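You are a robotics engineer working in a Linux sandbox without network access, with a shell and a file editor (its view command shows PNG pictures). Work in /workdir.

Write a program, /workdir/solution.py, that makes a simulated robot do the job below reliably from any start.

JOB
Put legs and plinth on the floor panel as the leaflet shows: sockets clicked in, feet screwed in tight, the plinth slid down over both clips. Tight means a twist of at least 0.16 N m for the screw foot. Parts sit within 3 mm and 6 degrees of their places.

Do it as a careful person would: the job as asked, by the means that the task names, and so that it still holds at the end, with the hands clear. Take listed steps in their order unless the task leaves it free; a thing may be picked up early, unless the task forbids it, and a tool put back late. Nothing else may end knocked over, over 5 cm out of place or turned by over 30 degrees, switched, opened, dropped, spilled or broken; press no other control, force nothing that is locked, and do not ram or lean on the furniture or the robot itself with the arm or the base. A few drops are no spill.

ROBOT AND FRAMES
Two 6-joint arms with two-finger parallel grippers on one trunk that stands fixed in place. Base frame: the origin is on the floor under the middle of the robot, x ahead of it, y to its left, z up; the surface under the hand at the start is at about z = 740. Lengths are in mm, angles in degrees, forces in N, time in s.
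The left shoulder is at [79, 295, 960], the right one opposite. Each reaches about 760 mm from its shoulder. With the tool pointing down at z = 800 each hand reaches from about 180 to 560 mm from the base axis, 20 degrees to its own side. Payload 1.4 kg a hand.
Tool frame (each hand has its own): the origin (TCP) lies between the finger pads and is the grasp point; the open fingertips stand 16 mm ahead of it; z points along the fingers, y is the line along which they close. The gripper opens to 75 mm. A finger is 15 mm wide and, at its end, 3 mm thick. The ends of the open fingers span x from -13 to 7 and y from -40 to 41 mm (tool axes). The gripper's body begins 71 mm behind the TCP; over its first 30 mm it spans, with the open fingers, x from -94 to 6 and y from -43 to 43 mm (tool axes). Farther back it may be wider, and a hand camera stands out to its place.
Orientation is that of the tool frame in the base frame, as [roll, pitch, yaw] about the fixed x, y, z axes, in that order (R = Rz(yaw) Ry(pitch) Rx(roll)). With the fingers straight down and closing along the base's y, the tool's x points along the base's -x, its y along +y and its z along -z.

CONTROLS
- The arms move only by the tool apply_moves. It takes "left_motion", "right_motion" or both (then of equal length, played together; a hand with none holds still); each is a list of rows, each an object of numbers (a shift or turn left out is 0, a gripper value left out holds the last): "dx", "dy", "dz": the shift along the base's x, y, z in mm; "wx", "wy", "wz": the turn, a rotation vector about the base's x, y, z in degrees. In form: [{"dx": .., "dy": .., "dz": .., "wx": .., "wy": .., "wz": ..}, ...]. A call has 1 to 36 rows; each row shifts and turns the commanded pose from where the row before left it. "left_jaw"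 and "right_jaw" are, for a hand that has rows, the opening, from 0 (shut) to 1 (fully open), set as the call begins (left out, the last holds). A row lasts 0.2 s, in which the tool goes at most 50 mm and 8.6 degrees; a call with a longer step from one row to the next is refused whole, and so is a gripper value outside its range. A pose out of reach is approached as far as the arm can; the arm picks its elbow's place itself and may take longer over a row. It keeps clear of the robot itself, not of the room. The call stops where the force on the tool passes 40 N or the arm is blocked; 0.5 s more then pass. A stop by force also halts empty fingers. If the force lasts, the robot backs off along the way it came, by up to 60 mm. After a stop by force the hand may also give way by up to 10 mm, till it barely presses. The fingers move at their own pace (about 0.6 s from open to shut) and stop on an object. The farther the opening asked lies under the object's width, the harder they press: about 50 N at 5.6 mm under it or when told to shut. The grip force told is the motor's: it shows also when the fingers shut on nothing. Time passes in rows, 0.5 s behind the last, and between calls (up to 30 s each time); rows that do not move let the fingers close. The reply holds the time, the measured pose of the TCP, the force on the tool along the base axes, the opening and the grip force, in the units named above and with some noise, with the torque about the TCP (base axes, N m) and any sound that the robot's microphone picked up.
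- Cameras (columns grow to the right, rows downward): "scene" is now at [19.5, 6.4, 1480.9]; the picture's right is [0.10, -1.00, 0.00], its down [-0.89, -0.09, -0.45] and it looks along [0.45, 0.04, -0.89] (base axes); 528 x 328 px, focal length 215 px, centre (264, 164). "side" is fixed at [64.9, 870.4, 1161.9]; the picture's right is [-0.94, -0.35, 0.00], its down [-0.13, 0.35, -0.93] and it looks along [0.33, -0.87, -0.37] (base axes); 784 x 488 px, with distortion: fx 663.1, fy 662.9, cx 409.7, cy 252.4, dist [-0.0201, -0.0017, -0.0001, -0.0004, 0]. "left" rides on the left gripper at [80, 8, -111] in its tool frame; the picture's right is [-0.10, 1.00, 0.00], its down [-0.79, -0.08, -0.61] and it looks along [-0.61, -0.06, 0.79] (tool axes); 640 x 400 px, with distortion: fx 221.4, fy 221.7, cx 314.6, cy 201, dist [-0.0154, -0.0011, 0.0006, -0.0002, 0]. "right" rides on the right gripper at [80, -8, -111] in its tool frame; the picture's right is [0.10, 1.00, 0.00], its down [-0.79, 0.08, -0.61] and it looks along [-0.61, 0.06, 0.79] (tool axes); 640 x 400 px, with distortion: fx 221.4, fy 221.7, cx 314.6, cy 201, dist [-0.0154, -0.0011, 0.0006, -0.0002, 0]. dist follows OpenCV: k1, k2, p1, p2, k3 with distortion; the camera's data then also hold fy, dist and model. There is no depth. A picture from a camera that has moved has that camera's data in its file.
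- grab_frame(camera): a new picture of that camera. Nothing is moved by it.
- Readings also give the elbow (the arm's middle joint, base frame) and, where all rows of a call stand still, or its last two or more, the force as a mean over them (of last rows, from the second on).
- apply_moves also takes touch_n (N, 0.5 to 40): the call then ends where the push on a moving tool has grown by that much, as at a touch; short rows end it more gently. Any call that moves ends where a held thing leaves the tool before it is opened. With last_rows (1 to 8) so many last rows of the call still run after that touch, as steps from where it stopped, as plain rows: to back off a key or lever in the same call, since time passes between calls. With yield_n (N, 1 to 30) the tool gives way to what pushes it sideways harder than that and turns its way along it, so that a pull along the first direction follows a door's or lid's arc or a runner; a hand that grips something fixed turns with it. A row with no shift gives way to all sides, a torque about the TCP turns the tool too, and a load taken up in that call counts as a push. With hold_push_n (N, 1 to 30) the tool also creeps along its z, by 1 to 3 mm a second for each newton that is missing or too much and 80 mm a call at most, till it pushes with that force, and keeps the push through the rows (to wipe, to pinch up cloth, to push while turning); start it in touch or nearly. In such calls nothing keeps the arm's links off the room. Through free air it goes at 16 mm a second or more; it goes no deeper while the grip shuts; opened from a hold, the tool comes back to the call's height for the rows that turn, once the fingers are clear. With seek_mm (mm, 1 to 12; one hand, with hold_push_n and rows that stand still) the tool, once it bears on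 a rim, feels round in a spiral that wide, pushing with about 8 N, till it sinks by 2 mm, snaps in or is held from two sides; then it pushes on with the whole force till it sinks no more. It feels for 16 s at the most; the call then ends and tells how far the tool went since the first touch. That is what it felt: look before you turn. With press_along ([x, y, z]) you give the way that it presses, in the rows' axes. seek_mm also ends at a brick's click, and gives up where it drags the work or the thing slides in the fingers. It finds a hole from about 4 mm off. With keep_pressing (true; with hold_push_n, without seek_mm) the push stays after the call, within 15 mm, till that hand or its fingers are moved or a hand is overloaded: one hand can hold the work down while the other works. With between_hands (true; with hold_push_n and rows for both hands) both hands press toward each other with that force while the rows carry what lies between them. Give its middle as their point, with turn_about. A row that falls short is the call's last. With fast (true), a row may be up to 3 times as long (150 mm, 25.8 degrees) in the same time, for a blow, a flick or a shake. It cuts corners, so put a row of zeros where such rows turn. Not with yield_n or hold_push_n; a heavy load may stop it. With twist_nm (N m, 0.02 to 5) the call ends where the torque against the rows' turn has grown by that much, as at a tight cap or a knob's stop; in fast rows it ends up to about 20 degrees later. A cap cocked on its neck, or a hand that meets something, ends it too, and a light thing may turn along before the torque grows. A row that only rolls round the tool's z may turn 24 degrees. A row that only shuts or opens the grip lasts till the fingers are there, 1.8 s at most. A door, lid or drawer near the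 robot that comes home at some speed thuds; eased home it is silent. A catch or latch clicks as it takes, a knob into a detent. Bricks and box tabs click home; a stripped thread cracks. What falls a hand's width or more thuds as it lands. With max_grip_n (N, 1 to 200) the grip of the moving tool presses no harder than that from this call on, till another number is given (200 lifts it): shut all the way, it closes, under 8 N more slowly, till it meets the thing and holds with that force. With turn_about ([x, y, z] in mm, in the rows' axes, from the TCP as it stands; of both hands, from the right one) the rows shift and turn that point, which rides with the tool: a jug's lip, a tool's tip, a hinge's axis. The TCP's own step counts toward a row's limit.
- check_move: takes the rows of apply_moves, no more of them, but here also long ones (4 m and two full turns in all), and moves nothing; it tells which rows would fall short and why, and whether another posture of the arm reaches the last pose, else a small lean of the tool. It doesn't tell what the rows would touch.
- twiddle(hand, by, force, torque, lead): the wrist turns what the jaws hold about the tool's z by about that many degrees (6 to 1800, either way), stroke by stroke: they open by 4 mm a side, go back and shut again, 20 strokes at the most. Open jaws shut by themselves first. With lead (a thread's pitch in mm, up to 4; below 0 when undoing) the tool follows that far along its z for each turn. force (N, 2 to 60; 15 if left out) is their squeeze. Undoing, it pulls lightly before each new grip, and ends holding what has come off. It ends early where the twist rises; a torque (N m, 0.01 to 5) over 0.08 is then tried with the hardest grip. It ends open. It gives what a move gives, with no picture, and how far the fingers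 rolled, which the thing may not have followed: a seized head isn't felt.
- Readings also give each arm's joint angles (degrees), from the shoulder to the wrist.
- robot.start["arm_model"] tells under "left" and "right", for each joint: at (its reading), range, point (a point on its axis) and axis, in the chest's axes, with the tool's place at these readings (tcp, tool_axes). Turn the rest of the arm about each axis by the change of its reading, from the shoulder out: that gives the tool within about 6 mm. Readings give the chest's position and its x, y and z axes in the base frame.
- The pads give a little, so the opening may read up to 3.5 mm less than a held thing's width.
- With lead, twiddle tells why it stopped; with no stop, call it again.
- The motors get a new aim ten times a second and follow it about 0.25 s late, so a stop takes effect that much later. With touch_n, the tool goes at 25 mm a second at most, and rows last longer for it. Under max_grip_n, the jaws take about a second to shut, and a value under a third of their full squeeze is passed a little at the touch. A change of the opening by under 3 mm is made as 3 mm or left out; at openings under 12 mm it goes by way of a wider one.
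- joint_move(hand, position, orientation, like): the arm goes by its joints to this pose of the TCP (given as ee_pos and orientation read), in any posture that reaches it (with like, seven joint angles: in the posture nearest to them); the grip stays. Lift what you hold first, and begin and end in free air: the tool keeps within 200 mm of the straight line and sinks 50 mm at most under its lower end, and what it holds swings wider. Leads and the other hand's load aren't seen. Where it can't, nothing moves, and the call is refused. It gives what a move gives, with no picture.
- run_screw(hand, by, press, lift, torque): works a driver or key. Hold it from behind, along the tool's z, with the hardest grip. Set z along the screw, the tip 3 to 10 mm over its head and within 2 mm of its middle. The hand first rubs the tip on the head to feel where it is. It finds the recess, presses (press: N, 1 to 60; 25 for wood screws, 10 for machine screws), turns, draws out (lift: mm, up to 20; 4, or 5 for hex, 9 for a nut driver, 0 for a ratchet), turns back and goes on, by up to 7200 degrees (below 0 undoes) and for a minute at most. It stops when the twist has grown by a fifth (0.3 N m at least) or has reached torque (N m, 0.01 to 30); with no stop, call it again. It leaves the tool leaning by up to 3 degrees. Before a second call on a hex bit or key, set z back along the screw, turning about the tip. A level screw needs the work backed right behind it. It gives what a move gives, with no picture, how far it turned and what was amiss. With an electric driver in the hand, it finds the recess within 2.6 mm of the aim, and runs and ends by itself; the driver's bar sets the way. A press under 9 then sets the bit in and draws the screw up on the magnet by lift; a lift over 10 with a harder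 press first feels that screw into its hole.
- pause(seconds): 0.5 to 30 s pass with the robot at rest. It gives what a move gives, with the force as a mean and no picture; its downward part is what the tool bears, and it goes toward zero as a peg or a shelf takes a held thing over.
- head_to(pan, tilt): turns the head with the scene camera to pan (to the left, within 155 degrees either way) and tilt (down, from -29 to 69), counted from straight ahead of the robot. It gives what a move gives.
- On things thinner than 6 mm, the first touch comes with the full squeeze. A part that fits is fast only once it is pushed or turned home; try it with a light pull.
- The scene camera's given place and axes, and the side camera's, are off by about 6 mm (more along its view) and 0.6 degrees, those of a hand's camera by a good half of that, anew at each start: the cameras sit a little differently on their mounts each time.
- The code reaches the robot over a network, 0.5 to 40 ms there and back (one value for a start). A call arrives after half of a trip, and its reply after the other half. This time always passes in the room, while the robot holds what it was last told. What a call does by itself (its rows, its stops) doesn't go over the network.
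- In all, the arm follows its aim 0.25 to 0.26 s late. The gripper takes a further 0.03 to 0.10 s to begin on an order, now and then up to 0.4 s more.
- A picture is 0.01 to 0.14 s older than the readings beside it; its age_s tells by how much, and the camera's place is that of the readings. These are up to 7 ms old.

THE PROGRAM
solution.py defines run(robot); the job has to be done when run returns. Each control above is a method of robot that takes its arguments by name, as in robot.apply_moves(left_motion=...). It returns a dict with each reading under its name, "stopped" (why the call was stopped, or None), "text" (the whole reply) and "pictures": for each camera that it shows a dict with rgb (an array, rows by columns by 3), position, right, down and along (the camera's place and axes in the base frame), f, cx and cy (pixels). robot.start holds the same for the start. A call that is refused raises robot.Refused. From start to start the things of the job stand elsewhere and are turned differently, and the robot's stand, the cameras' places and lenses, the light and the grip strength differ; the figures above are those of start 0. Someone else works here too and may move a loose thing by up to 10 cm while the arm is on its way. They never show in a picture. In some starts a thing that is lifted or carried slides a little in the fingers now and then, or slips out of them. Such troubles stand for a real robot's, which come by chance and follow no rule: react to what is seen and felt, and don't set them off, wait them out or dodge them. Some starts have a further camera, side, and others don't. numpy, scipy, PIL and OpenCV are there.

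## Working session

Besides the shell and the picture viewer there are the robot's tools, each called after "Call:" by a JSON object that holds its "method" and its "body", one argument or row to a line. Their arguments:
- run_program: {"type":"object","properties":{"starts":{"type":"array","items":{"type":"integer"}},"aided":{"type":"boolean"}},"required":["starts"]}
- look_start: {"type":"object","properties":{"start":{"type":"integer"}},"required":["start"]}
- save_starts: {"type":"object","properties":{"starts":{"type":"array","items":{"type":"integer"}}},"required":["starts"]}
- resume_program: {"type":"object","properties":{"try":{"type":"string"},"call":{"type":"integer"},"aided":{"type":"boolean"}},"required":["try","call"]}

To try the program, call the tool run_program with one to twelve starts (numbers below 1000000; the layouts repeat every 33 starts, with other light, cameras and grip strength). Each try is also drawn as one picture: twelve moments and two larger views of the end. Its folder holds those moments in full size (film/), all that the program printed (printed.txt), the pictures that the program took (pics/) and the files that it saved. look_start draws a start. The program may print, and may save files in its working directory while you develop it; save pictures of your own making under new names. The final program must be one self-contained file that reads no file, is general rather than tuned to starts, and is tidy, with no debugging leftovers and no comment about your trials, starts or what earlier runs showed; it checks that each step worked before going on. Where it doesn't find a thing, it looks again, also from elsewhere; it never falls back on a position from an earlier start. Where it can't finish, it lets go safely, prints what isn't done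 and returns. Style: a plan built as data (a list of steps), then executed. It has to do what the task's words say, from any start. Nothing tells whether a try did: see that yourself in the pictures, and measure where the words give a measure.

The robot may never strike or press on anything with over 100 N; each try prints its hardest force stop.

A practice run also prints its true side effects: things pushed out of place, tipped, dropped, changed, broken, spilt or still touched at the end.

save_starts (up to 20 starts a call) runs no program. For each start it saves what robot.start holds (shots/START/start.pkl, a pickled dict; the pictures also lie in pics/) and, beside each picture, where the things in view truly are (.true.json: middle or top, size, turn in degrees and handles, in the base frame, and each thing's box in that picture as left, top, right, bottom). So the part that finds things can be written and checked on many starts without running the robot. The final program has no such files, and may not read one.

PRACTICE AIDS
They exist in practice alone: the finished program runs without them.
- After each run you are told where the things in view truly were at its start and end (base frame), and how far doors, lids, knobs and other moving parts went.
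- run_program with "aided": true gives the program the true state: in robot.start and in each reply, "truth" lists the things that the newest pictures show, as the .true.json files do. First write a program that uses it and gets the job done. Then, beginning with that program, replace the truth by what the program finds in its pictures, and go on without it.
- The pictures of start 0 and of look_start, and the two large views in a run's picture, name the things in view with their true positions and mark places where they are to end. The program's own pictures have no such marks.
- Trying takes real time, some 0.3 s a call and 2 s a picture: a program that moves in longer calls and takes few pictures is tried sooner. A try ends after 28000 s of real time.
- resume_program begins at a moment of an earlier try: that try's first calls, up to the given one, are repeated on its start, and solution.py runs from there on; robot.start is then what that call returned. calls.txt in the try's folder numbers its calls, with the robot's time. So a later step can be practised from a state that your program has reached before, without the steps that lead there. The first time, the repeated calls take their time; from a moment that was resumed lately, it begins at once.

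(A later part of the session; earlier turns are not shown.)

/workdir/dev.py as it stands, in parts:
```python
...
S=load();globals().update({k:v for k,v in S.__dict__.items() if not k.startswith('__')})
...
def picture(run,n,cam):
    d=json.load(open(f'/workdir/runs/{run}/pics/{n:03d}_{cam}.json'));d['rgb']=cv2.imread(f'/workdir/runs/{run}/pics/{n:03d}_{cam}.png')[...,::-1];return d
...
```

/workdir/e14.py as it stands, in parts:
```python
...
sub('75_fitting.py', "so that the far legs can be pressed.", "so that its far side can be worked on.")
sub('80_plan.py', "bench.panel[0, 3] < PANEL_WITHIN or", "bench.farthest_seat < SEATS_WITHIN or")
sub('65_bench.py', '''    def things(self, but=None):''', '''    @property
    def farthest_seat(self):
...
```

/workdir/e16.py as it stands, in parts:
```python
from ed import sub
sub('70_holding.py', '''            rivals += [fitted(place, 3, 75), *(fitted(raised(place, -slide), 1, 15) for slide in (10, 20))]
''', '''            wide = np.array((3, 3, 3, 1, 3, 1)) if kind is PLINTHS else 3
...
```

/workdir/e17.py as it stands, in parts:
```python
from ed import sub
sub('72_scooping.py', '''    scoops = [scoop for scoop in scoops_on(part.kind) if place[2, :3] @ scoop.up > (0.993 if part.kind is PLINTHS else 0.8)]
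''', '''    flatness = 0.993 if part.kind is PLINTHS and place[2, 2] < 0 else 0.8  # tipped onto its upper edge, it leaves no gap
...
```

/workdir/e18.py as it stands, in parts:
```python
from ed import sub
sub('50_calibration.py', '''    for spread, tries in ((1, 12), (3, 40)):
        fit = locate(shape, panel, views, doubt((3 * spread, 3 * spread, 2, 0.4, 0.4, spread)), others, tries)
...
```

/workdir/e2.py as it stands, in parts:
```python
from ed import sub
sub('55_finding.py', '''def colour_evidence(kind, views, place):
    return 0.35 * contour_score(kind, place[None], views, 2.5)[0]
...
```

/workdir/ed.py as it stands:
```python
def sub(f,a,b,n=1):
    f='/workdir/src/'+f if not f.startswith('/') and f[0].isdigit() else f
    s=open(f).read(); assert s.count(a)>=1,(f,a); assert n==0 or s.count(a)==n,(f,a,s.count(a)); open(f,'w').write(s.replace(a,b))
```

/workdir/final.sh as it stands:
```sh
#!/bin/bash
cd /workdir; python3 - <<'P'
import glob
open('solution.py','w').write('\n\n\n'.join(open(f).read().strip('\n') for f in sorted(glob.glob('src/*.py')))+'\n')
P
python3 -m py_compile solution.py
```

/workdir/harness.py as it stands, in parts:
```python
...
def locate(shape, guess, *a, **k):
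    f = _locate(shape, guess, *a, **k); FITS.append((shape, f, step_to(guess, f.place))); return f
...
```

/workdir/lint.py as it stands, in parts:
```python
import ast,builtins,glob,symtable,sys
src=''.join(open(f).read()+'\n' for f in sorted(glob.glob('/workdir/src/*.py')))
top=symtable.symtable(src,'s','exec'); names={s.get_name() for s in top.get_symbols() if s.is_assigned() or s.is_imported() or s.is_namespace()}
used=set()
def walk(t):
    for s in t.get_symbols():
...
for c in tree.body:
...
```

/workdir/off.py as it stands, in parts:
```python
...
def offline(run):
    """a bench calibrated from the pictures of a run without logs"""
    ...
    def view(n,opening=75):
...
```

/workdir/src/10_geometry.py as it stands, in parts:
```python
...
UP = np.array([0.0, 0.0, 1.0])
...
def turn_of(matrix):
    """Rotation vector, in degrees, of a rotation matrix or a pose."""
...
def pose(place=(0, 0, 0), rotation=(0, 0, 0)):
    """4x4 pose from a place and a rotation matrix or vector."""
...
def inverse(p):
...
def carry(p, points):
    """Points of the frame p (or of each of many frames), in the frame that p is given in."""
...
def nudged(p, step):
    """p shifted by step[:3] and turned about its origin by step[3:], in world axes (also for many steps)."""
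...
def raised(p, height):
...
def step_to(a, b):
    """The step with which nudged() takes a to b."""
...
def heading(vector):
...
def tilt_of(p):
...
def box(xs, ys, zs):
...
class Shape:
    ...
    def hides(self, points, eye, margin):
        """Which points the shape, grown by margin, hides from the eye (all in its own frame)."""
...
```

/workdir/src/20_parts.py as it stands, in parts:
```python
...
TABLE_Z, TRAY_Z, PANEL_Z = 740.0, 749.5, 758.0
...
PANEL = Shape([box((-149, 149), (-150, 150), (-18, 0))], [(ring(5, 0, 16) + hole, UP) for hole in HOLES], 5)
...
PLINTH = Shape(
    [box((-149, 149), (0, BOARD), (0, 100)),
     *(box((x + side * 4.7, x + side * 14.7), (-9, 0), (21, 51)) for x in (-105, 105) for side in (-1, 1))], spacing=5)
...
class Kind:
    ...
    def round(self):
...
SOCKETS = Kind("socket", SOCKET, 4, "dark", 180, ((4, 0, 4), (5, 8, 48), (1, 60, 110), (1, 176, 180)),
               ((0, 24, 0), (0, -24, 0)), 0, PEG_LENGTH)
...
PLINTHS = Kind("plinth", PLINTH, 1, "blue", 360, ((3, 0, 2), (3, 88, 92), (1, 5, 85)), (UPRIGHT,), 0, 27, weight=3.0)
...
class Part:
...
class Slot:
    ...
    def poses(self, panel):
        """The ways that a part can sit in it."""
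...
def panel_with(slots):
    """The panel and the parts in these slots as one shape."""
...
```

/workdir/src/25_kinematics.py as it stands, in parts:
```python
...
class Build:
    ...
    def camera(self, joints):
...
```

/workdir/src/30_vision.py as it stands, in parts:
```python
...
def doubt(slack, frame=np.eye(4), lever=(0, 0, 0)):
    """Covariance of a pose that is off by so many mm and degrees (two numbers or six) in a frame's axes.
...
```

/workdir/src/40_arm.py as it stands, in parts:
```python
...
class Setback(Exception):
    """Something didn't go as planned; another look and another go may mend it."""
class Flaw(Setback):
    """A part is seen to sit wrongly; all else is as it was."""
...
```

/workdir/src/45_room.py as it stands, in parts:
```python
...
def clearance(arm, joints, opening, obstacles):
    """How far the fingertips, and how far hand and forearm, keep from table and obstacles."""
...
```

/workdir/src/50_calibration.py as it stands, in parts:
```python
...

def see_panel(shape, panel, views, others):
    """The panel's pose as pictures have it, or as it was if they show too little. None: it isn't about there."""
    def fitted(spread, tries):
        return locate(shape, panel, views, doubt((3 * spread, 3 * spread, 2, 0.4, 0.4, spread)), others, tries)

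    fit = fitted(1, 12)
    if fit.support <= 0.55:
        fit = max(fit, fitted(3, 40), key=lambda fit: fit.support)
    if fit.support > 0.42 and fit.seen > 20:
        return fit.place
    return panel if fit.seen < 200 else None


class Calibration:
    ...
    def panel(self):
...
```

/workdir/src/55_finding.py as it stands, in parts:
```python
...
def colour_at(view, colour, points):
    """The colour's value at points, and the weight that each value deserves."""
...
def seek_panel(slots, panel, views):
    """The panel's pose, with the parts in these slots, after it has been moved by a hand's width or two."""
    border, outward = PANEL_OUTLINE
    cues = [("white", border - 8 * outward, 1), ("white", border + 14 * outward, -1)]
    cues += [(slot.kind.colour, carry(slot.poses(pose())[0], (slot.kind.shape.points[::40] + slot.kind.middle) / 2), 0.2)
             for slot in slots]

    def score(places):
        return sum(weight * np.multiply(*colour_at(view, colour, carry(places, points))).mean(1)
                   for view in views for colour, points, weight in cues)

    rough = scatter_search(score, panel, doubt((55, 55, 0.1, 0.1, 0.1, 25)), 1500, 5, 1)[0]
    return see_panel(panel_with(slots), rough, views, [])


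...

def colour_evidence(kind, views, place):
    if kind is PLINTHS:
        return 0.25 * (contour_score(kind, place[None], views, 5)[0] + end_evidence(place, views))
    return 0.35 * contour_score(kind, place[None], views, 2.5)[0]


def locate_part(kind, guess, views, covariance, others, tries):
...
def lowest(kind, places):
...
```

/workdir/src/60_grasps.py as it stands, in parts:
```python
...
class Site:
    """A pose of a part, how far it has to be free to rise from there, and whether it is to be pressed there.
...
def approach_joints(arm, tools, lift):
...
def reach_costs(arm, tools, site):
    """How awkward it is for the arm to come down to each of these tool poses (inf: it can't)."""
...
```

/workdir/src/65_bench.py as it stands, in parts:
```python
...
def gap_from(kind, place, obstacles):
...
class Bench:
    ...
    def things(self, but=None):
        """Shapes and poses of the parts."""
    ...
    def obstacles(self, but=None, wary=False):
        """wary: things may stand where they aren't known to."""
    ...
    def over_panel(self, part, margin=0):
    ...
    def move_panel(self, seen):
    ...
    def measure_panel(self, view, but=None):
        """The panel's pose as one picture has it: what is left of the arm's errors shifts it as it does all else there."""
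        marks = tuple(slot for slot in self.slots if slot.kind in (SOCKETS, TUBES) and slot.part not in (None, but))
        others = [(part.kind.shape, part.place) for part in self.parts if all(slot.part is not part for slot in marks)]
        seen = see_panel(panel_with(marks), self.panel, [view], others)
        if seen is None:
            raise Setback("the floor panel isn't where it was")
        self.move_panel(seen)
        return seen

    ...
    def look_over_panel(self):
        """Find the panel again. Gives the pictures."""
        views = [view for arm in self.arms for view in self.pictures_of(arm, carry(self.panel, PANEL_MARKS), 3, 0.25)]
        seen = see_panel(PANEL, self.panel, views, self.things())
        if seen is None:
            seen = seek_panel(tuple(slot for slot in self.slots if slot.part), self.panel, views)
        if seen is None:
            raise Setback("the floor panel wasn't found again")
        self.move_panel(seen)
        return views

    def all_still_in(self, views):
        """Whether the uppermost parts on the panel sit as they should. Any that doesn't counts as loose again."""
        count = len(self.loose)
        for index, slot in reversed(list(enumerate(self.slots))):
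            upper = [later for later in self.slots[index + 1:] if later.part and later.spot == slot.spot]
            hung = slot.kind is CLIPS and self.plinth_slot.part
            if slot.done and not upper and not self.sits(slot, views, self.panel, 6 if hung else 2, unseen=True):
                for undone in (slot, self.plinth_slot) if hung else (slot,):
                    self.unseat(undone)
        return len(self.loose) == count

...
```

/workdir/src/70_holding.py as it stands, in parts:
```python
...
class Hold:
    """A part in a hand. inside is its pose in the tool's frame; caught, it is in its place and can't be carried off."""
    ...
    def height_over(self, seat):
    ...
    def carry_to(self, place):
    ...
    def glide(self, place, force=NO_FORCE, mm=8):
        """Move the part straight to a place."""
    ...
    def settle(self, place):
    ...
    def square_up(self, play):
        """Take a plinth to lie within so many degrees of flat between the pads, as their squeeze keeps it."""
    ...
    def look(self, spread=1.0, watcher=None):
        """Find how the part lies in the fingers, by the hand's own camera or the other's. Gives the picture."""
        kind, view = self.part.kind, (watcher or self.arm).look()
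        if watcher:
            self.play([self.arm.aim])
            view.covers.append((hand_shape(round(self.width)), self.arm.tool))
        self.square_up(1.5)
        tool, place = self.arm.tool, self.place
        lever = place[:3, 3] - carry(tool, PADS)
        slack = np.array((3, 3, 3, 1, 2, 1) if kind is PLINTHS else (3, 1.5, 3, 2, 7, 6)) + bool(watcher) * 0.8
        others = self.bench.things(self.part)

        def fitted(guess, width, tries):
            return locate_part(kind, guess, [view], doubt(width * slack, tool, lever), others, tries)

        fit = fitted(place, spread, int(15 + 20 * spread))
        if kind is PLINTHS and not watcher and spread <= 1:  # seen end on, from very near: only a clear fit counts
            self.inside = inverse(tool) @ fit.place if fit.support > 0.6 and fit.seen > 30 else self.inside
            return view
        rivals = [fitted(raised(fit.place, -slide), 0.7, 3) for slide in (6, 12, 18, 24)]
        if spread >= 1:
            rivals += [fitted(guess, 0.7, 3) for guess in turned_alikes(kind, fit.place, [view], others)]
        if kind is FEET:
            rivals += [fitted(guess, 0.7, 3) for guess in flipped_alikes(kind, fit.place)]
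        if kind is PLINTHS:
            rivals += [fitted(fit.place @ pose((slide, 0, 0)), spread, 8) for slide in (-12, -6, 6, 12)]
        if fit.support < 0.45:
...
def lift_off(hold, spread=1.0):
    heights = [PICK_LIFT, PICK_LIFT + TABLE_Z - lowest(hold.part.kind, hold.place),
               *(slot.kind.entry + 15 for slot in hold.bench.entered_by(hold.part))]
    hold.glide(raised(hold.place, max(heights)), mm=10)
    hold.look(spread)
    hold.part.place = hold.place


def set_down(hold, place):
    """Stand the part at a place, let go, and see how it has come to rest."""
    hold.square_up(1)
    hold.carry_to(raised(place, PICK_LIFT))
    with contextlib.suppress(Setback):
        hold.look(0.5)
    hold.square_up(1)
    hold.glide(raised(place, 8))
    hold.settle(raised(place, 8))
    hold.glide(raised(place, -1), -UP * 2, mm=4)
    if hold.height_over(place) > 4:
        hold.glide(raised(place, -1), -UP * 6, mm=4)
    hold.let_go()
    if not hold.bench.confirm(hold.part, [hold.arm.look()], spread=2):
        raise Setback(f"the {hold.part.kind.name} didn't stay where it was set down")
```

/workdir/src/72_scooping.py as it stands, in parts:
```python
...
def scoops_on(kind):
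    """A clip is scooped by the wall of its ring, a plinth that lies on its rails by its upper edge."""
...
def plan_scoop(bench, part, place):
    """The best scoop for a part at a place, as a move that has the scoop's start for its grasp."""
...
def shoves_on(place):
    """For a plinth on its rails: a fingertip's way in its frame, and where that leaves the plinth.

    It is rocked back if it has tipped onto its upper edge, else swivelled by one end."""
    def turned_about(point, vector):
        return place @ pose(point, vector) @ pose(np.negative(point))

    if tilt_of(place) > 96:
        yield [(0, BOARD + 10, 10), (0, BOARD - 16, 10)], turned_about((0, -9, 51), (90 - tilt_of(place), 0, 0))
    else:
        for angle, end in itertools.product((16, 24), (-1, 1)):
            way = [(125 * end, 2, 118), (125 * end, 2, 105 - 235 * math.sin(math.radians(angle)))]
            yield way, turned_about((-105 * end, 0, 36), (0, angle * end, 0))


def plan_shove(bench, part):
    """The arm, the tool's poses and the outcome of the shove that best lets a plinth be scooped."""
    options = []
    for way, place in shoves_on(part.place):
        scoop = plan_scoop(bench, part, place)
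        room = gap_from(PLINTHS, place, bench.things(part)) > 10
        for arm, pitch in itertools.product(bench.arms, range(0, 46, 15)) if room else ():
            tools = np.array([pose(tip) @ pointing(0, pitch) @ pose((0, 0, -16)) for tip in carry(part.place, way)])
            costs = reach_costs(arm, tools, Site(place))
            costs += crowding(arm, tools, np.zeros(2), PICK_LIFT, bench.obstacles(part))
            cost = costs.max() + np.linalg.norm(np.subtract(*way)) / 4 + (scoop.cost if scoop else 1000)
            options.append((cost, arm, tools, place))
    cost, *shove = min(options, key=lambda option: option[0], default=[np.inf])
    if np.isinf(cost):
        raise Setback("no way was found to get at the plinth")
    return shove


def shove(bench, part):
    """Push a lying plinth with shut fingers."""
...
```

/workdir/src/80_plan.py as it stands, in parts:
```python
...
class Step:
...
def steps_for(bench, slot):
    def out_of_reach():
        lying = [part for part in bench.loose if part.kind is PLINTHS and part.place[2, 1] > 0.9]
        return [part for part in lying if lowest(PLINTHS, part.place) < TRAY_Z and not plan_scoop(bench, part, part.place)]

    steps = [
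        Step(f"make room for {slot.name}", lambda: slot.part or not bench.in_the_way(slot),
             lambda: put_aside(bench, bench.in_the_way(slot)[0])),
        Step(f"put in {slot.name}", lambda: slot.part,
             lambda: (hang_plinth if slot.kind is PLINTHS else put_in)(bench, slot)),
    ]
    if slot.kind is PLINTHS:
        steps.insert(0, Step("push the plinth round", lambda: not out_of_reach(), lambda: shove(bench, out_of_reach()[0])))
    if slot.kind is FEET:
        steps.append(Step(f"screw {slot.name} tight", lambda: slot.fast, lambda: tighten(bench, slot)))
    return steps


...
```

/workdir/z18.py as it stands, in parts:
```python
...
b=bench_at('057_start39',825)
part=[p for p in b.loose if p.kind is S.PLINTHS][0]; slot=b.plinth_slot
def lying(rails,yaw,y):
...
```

```bash
cd /workdir; cat > fix60.py <<'E'
from ed import sub
sub('50_calibration.py','''def see_panel(shape, panel, views, others):
    """The panel's pose as pictures have it, or as it was if they show too little. None: it isn't about there."""
    def fitted(spread, tries):
        return locate(shape, panel, views, doubt((3 * spread, 3 * spread, 2, 0.4, 0.4, spread)), others, tries)

    fit = fitted(1, 12)
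    if fit.support <= 0.55:
        fit = max(fit, fitted(3, 40), key=lambda fit: fit.support)
    if fit.support > 0.42 and fit.seen > 20:
        return fit.place
    return panel if fit.seen < 200 else None
''','''def fit_panel(shape, panel, views, others):
    """The best fit about a pose of the panel, as a shape that may have parts on it."""
    def fitted(spread, tries):
        return locate(shape, panel, views, doubt((3 * spread, 3 * spread, 2, 0.4, 0.4, spread)), others, tries)

    fit = fitted(1, 12)
    return fit if fit.support > 0.55 else max(fit, fitted(3, 40), key=lambda fit: fit.support)
''')
sub('55_finding.py','''    return see_panel(panel_with(slots), rough, views, [])''','''    return fit_panel(panel_with(slots), rough, views, []).place''')
sub('65_bench.py','''        seen = see_panel(panel_with(marks), self.panel, [view], others)
        if seen is None:
            raise Setback("the floor panel isn't where it was")
        self.move_panel(seen)
''','''        fit = fit_panel(panel_with(marks), self.panel, [view], others)
        if fit.support <= 0.42 and fit.seen >= 200:
            raise Setback("the floor panel isn't where it was")
        seen = fit.place if fit.support > 0.42 and fit.seen > 20 else self.panel
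        self.move_panel(seen)
''')
sub('65_bench.py','''        seen = see_panel(PANEL, self.panel, views, self.things())
        if seen is None:
            seen = seek_panel(tuple(slot for slot in self.slots if slot.part), self.panel, views)
        if seen is None:
            raise Setback("the floor panel wasn't found again")
        self.move_panel(seen)
''','''        fit = fit_panel(PANEL, self.panel, views, self.things())
        if fit.support < 0.62:
            filled = tuple(slot for slot in self.slots if slot.part)
            found = seek_panel(filled, self.panel, views)
            others = [(slot.kind.shape, slot.poses(found)[0]) for slot in filled]
            fit = max(fit, fit_panel(PANEL, found, views, others), key=lambda fit: fit.support)
        if fit.support < 0.42:
            raise Setback("the floor panel wasn't found again")
        self.move_panel(fit.place)
''')
sub('65_bench.py','''                for undone in (slot, self.plinth_slot) if hung else (slot,):
''','''                if slot.kind is SOCKETS and slot.doubts < 2:  # clicked in, it goes where the panel goes
                    slot.doubts += 1
                    raise Setback(f"{slot.name} isn't where the floor panel seems to have it")
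                for undone in (slot, self.plinth_slot) if hung else (slot,):
''')
sub('55_finding.py','''def colour_evidence(''','''def slide_of(place, view):
    """How far an upright plinth clearly lies under this pose, by all the blue that it should cover in a picture."""
    sights = carry(view.camera, 600 * box(np.linspace(-0.7, 0.7, 71), np.linspace(-0.87, 0.87, 36), (1,)))
    blue, free = colour_at(view, "blue", sights)

    def agreement(slide):
        back = inverse(raised(place, -slide))
        covered = PLINTH.hides(carry(back, sights), carry(back, view.camera[:3, 3]), 0)
        return (free * blue) @ covered / (free @ np.maximum(blue * (blue > 0.8), covered) + 1)

    slide = max(range(0, 50, 3), key=agreement)
    return slide if slide > 16 and agreement(slide) > max(agreement(0) + 0.1, 0.5) else 0


def colour_evidence(''')
sub('70_holding.py','''        tool, place = self.arm.tool, self.place
        lever =''','''        tool, place = self.arm.tool, self.place
        end_on = kind is PLINTHS and not watcher and spread <= 1
        if end_on and tilt_of(place) < 15:
            place = raised(place, -slide_of(place, view))
        lever =''')
sub('70_holding.py','''        if kind is PLINTHS and not watcher and spread <= 1:  # seen end on, from very near: only a clear fit counts
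            self.inside = inverse(tool) @ fit.place if fit.support > 0.6 and fit.seen > 30 else self.inside
''','''        if end_on:  # from so near, only a clear fit counts
            self.inside = inverse(tool) @ (fit.place if fit.support > 0.6 and fit.seen > 30 else place)
''')
sub('70_holding.py','''    hold.glide(raised(hold.place, max(heights)), mm=10)
    hold.look(spread)
    hold.part.place = hold.place
''','''    hold.glide(raised(hold.place, max(heights)), mm=10)
    lifted_to = hold.place
    hold.look(spread)
    hold.part.place = hold.place
    if hold.part.kind is PLINTHS and tilt_of(hold.source) < 8 and hold.height_over(lifted_to) < -15:
        leave_at(hold, raised(hold.source, -3))
        raise Flaw("the plinth has slid in the fingers")
''')
sub('70_holding.py','''    """Stand the part at a place, let go, and see how it has come to rest."""
    hold.square_up(1)
    hold.carry_to(''','''    """Bring the part to a place and stand it there."""
    hold.square_up(1)
    hold.carry_to(''')
sub('70_holding.py','''    hold.settle(raised(place, 8))
    hold.glide(raised(place, -1), -UP * 2, mm=4)
''','''    hold.settle(raised(place, 8))
    leave_at(hold, place)


def leave_at(hold, place):
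    """Lower the part to a place just under it, let go, and see how it has come to rest."""
    hold.glide(raised(place, -1), -UP * 2, mm=4)
''')
sub('72_scooping.py','''    It is rocked back if it has tipped onto its upper edge, else swivelled by one end."""''','''    It is rocked back if it has tipped onto its upper edge, slid along if it is on the panel, else swivelled by one end."""''')
sub('72_scooping.py','''    else:
        for angle, end in''','''    elif lowest(PLINTHS, place) > TRAY_Z:
        for distance in range(12, 60, 4):
            yield [(0, 2, 118), (0, 2, 105 - distance)], place @ pose((0, 0, -distance))
    else:
        for angle, end in''')
sub('72_scooping.py','''        scoop = plan_scoop(bench, part, place)
        room = gap_from(PLINTHS, place, bench.things(part)) > 10
''','''        room = gap_from(PLINTHS, place, bench.things(part)) > (1 if bench.over_panel(part) else 10)
        scoop = room and plan_scoop(bench, part, place)
''')
sub('80_plan.py','''        return [part for part in lying if lowest(PLINTHS, part.place) < TRAY_Z and not plan_scoop(bench, part, part.place)]
''','''        flat = [part for part in lying if lowest(PLINTHS, part.place) < (PANEL_Z + 5 if bench.over_panel(part) else TRAY_Z)]
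        return [part for part in flat if not plan_scoop(bench, part, part.place)]
''')
sub('80_plan.py','"push the plinth round"','"push the plinth within reach"')
E
python3 fix60.py; grep -n "see_panel" src/*.py; python3 lint.py; cat dev.py | head -20
cat > z22.py <<'E'
from z18 import *
for px,py,pyaw in ((413,-6,-93),(390,50,-88),(360,50,-90),(424,51,-6)):
    b.move_panel(S.pose((px,py,758),(0,0,pyaw)))
    for y in (-27,-10,7):
      for yaw in (180,0):
        part.place=lying('down',yaw,y); t=time.time()
        if part.place[0,2]>0.5: continue
        m=S.plan_scoop(b,part,part.place)
        if m: print(px,pyaw,y,yaw,'scoop',round(m.cost)); continue
        try:
            arm,tools,place=S.plan_shove(b,part); m=S.plan_scoop(b,part,place); print(px,pyaw,y,yaw,'shove',arm.name,S.step_to(part.place,place)[:3].round(),m and round(m.cost),round(time.time()-t),flush=True)
        except S.Setback as e: print(px,pyaw,y,yaw,e,round(time.time()-t))
E
python3 z22.py
```

```text
unused []
long lines 1 lines 2707
import glob,pickle,sys,json,time,warnings
def load(upto='99'):
    g={'__name__':'sol'};import types;m=types.ModuleType('sol');sys.modules['sol']=m
    for f in sorted(glob.glob('/workdir/src/*.py')):
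        if f.split('/')[-1][:2]<=upto: exec(compile(open(f).read(),f,'exec'),m.__dict__)
    return m
S=load();globals().update({k:v for k,v in S.__dict__.items() if not k.startswith('__')})
import numpy as np,cv2
np.set_printoptions(precision=2,suppress=True,linewidth=170)
from mos import mos
def draw(v,items,scale=3,pad=25,others=(),gamma=.7,size=None):
    uv=np.concatenate([v.project(carry(T,s.points[v.open_edges(s,T,others)])) for s,T in items])
    if len(uv)==0: return np.zeros((50,50,3),np.uint8)
    a=np.maximum(uv.min(0)-pad,0).astype(int);b=(uv.max(0)+pad).astype(int)
    im=(255*(v.image[a[1]:b[1],a[0]:b[0],::-1]/255)**gamma).clip(0,255).astype(np.uint8)
    if size: scale=size/max(im.shape[:2])
    im=cv2.resize(im,None,fx=scale,fy=scale,interpolation=cv2.INTER_CUBIC)
    for p in ((uv-a+.5)*scale-.5): cv2.circle(im,(int(round(p[0])),int(round(p[1]))),1 if scale>2 else 0,(0,0,255),-1)
    return np.ascontiguousarray(im[::-1,::-1]) if v.image.shape[1]==640 else im
def picture(run,n,cam):
413 -93 -27 0 shove right [32. -2.  0.] 22 8
413 -93 -10 0 shove right [16. -1.  0.] 22 4
413 -93 7 0 scoop 22
390 -88 -27 0 shove left [12.  0.  0.] None 8
390 -88 -10 0 shove left [12.  0.  0.] None 4
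390 -88 7 0 no way was found to get at the plinth 1
360 -90 -27 0 shove left [12.  0.  0.] None 7
360 -90 -10 0 shove left [12.  0.  0.] None 4
360 -90 7 0 no way was found to get at the plinth 1
424 -6 -27 180 no way was found to get at the plinth 1
424 -6 -27 0 scoop 18
424 -6 -10 180 scoop 19
424 -6 -10 0 scoop 19
424 -6 7 180 scoop 18
424 -6 7 0 scoop 23
```

```bash
cd /workdir; cat > z23.py <<'E'
from z18 import *
for px,py,pyaw in ((413,-6,-93),(390,50,-88),(390,0,-90),(360,50,-90)):
    b.move_panel(S.pose((px,py,758),(0,0,pyaw))); place=lying('down',0,7); part.place=place
    scoops=S.scoops_on(S.PLINTHS); starts,ends=place@np.swapaxes([s.stages for s in scoops],0,1)
    for arm in b.arms:
        c=np.maximum(*(S.reach_costs(arm,t,S.Site(place)) for t in (starts,ends))); ok=np.flatnonzero(np.isfinite(c))
        rows=[]
        for k in ok:
            tools=np.array([starts[k],ends[k]]); st=S.approach_joints(arm,tools,35)
            tips,rest=np.min([S.clearance(arm,j,36,b.obstacles(part)) for j in st],axis=0).min(1)
            rows.append((round(min(tips,rest),1),round(tips,1),round(rest,1),round(c[k],1),scoops[k].edge[0],scoops[k].swing,S.turn_of(scoops[k].grasp@S.DOWN).round()))
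        print(px,py,arm.name,len(scoops),len(ok),sorted(rows,key=lambda r:-r[0])[:2])
E
python3 z23.py; awk 'length>124{print FILENAME": "FNR}' src/*.py
```

```text
413 -6 left 448 204 [(np.float64(4.0), np.float64(13.1), np.float64(4.0), np.float64(1.1), np.int64(-20), 30, array([ 0., -3.,  0.])), (np.float64(3.2), np.float64(13.1), np.float64(3.2), np.float64(1.1), np.int64(-20), 30, array([ 0., -0.,  0.]))]
413 -6 right 448 199 [(np.float64(0.8), np.float64(13.1), np.float64(0.8), np.float64(1.1), np.int64(20), 30, array([  9.,  -0., 180.])), (np.float64(0.7), np.float64(13.1), np.float64(0.7), np.float64(1.2), np.int64(20), 30, array([  5.,  -0., 180.]))]
390 50 left 448 169 [(np.float64(-6.7), np.float64(12.9), np.float64(-6.7), np.float64(1.0), np.int64(60), 33, array([  0., -36.,   0.])), (np.float64(-8.4), np.float64(13.2), np.float64(-8.4), np.float64(1.1), np.int64(0), 33, array([ 0., -0.,  0.]))]
390 50 right 448 213 [(np.float64(-7.7), np.float64(12.9), np.float64(-7.7), np.float64(1.9), np.int64(-60), 33, array([ 56.,  -0., 171.])), (np.float64(-8.3), np.float64(13.0), np.float64(-8.3), np.float64(1.1), np.int64(20), 33, array([ 51.,  -0., 173.]))]
390 0 left 448 199 [(np.float64(-6.7), np.float64(12.9), np.float64(-6.7), np.float64(1.3), np.int64(60), 33, array([  0., -36.,   0.])), (np.float64(-9.1), np.float64(12.9), np.float64(-9.1), np.float64(1.1), np.int64(40), 33, array([  0., -36.,   0.]))]
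390 0 right 448 193 [(np.float64(-7.7), np.float64(12.9), np.float64(-7.7), np.float64(1.4), np.int64(-60), 33, array([ 56.,  -0., 171.])), (np.float64(-8.3), np.float64(13.0), np.float64(-8.3), np.float64(1.3), np.int64(20), 33, array([ 51.,  -0., 173.]))]
360 50 left 448 152 [(np.float64(-28.8), np.float64(12.8), np.float64(-28.8), np.float64(2.4), np.int64(60), 33, array([  0., -42.,   0.])), (np.float64(-32.4), np.float64(12.9), np.float64(-32.4), np.float64(2.4), np.int64(40), 33, array([  0., -39.,   0.]))]
360 50 right 448 209 [(np.float64(-24.9), np.float64(12.7), np.float64(-24.9), np.float64(1.8), np.int64(-60), 33, array([ 69.,  -0., 166.])), (np.float64(-24.9), np.float64(12.7), np.float64(-24.9), np.float64(1.6), np.int64(-40), 33, array([ 69.,  -0., 166.]))]
src/80_plan.py: 49
```

```bash
cd /workdir; cat > fix61.py <<'E'
from ed import sub
sub('80_plan.py','''        flat = [part for part in lying if lowest(PLINTHS, part.place) < (PANEL_Z + 5 if bench.over_panel(part) else TRAY_Z)]
''','''        flat = [part for part in lying if lowest(PLINTHS, part.place) < TRAY_Z + 13 * bench.over_panel(part)]
''')
sub('80_plan.py','''        steps.insert(0, Step("push the plinth within reach", lambda: not out_of_reach(), lambda: shove(bench, out_of_reach()[0])))
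''','''        steps.insert(0, Step("push the plinth within reach", lambda: not out_of_reach(),
                             lambda: shove(bench, out_of_reach()[0])))
''')
sub('72_scooping.py','''    It is rocked back if it has tipped onto its upper edge, slid along if it is on the panel, else swivelled by one end."""''','''    It is rocked back if it has tipped onto its upper edge; else slid along on the panel, swivelled on the table."""''')
E
python3 fix61.py; python3 lint.py
cat > z24.py <<'E'
from off import *
b,view,H=offline('059_start213'); b.panel=S.pose((413,-6,758),(0,0,-93)); 
for s in b.slots[:10]: s.part=S.Part(s.kind,s.poses(b.panel)[0])
v=view(537,36); b.measure_panel(v)
P=b.panel@S.pose((0,-10,0))@S.pose((0,-3.5,0)); f=S.locate_part(S.PLINTHS,P,[v],S.doubt((8,8,2,1,1,3)),b.things(),60)
w=view(546,16)
class A: pass
for up in (35,40):
    h=S.Hold.__new__(S.Hold); h.bench,h.part,h.width=b,S.Part(S.PLINTHS,f.place),16; h.arm=A(); h.arm.tool=w.tool; h.arm.look=lambda:w
    h.inside=S.inverse(w.tool)@S.raised(f.place,up); t=time.time(); h.look(1); print(up,S.step_to(f.place,h.place),time.time()-t)
# the survey of 207
b,view,H=offline('059_start207')
P=S.pose((399.8,43.3,758),(0,0,-90.8)); b.panel=P
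for s in b.slots[:6]: s.part=S.Part(s.kind,s.poses(P)[0]); s.fast=s.kind is S.SOCKETS
V=[view(n) for n in (449,451,453,457,459,461)]
b.pictures_of=lambda arm,*a:[v for v in V if v.arm is arm]
t=time.time(); b.look_over_panel(); print(b.panel[:3,3],S.heading(b.panel[:,0]),time.time()-t); print(b.all_still_in(V))
# the same with an empty panel and a wrong first guess
for s in b.slots: s.part=None
b.panel=S.nudged(b.panel,np.array([30,-40,0,0,0,8.])); V=[view(n) for n in H[:3]+H[14:17]]
t=time.time(); b.look_over_panel(); print(b.panel[:3,3],S.heading(b.panel[:,0]),time.time()-t)
E
python3 z24.py
```

```text
unused []
long lines 0 lines 2708
35 [-9.02  0.99  1.55  0.31  5.29 -0.29] 0.25005340576171875
40 [-8.92  0.3   2.61  0.09  5.61 -0.21] 0.21816086769104004
[402.52  55.89 758.  ] -85.3344673428972 5.875966548919678
True
[509.14  42.46 758.  ] -90.45128291776977 4.344243288040161
```

```bash
cd /workdir; cat > fix62.py <<'E'
from ed import sub
sub('70_holding.py','''        if end_on and tilt_of(place) < 15:
            place = raised(place, -slide_of(place, view))
''','''        slid = end_on and tilt_of(place) < 15 and slide_of(place, view)
        if slid:
            self.inside = inverse(tool) @ raised(place, -slid)
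            return view
''')
sub('70_holding.py','''(fit.place if fit.support > 0.6 and fit.seen > 30 else place)''','''fit.place if fit.support > 0.6 and fit.seen > 30 else self.inside''')
E
python3 fix62.py; python3 lint.py; sed -n 72,112p src/70_holding.py; sed -i '/^# the survey of 207/,$d' z24.py; python3 z24.py; ./final.sh; mkdir -p src_old/v60; cp src/*.py src_old/v60/; cp solution.py src_old/final_v60.py
```

```text
unused []
long lines 0 lines 2710
    def square_up(self, play):
        """Take a plinth to lie within so many degrees of flat between the pads, as their squeeze keeps it."""
        if self.part.kind is PLINTHS:
            across = max(self.inside[:3, :3].T, key=lambda axis: abs(axis[1]))
            axis = np.cross(across * np.sign(across[1]), (0, 1, 0))
            excess = max(math.degrees(math.asin(np.linalg.norm(axis))) - play, 0)
            self.inside = pose(PADS, unit(axis) * excess) @ pose(-PADS) @ self.inside

    def look(self, spread=1.0, watcher=None):
        """Find how the part lies in the fingers, by the hand's own camera or the other's. Gives the picture."""
        kind, view = self.part.kind, (watcher or self.arm).look()
        if watcher:
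            self.play([self.arm.aim])
            view.covers.append((hand_shape(round(self.width)), self.arm.tool))
        self.square_up(1.5)
        tool, place = self.arm.tool, self.place
        end_on = kind is PLINTHS and not watcher and spread <= 1
        slid = end_on and tilt_of(place) < 15 and slide_of(place, view)
        if slid:
            self.inside = inverse(tool) @ raised(place, -slid)
            return view
        lever = place[:3, 3] - carry(tool, PADS)
        slack = np.array((3, 3, 3, 1, 2, 1) if kind is PLINTHS else (3, 1.5, 3, 2, 7, 6)) + bool(watcher) * 0.8
        others = self.bench.things(self.part)

        def fitted(guess, width, tries):
            return locate_part(kind, guess, [view], doubt(width * slack, tool, lever), others, tries)

        fit = fitted(place, spread, int(15 + 20 * spread))
        if end_on:  # from so near, only a clear fit counts
            self.inside = inverse(tool) @ fit.place if fit.support > 0.6 and fit.seen > 30 else self.inside
            return view
        rivals = [fitted(raised(fit.place, -slide), 0.7, 3) for slide in (6, 12, 18, 24)]
        if spread >= 1:
            rivals += [fitted(guess, 0.7, 3) for guess in turned_alikes(kind, fit.place, [view], others)]
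        if kind is FEET:
            rivals += [fitted(guess, 0.7, 3) for guess in flipped_alikes(kind, fit.place)]
        if kind is PLINTHS:
            rivals += [fitted(fit.place @ pose((slide, 0, 0)), spread, 8) for slide in (-12, -6, 6, 12)]
        if fit.support < 0.45:
            wide = np.array((3, 3, 3, 1, 3, 1)) if kind is PLINTHS else 3
35 [ 0. -0.  2.  0. -0. -0.] 0.05474591255187988
40 [ 0.  0.  1.  0. -0. -0.] 0.040758371353149414
```

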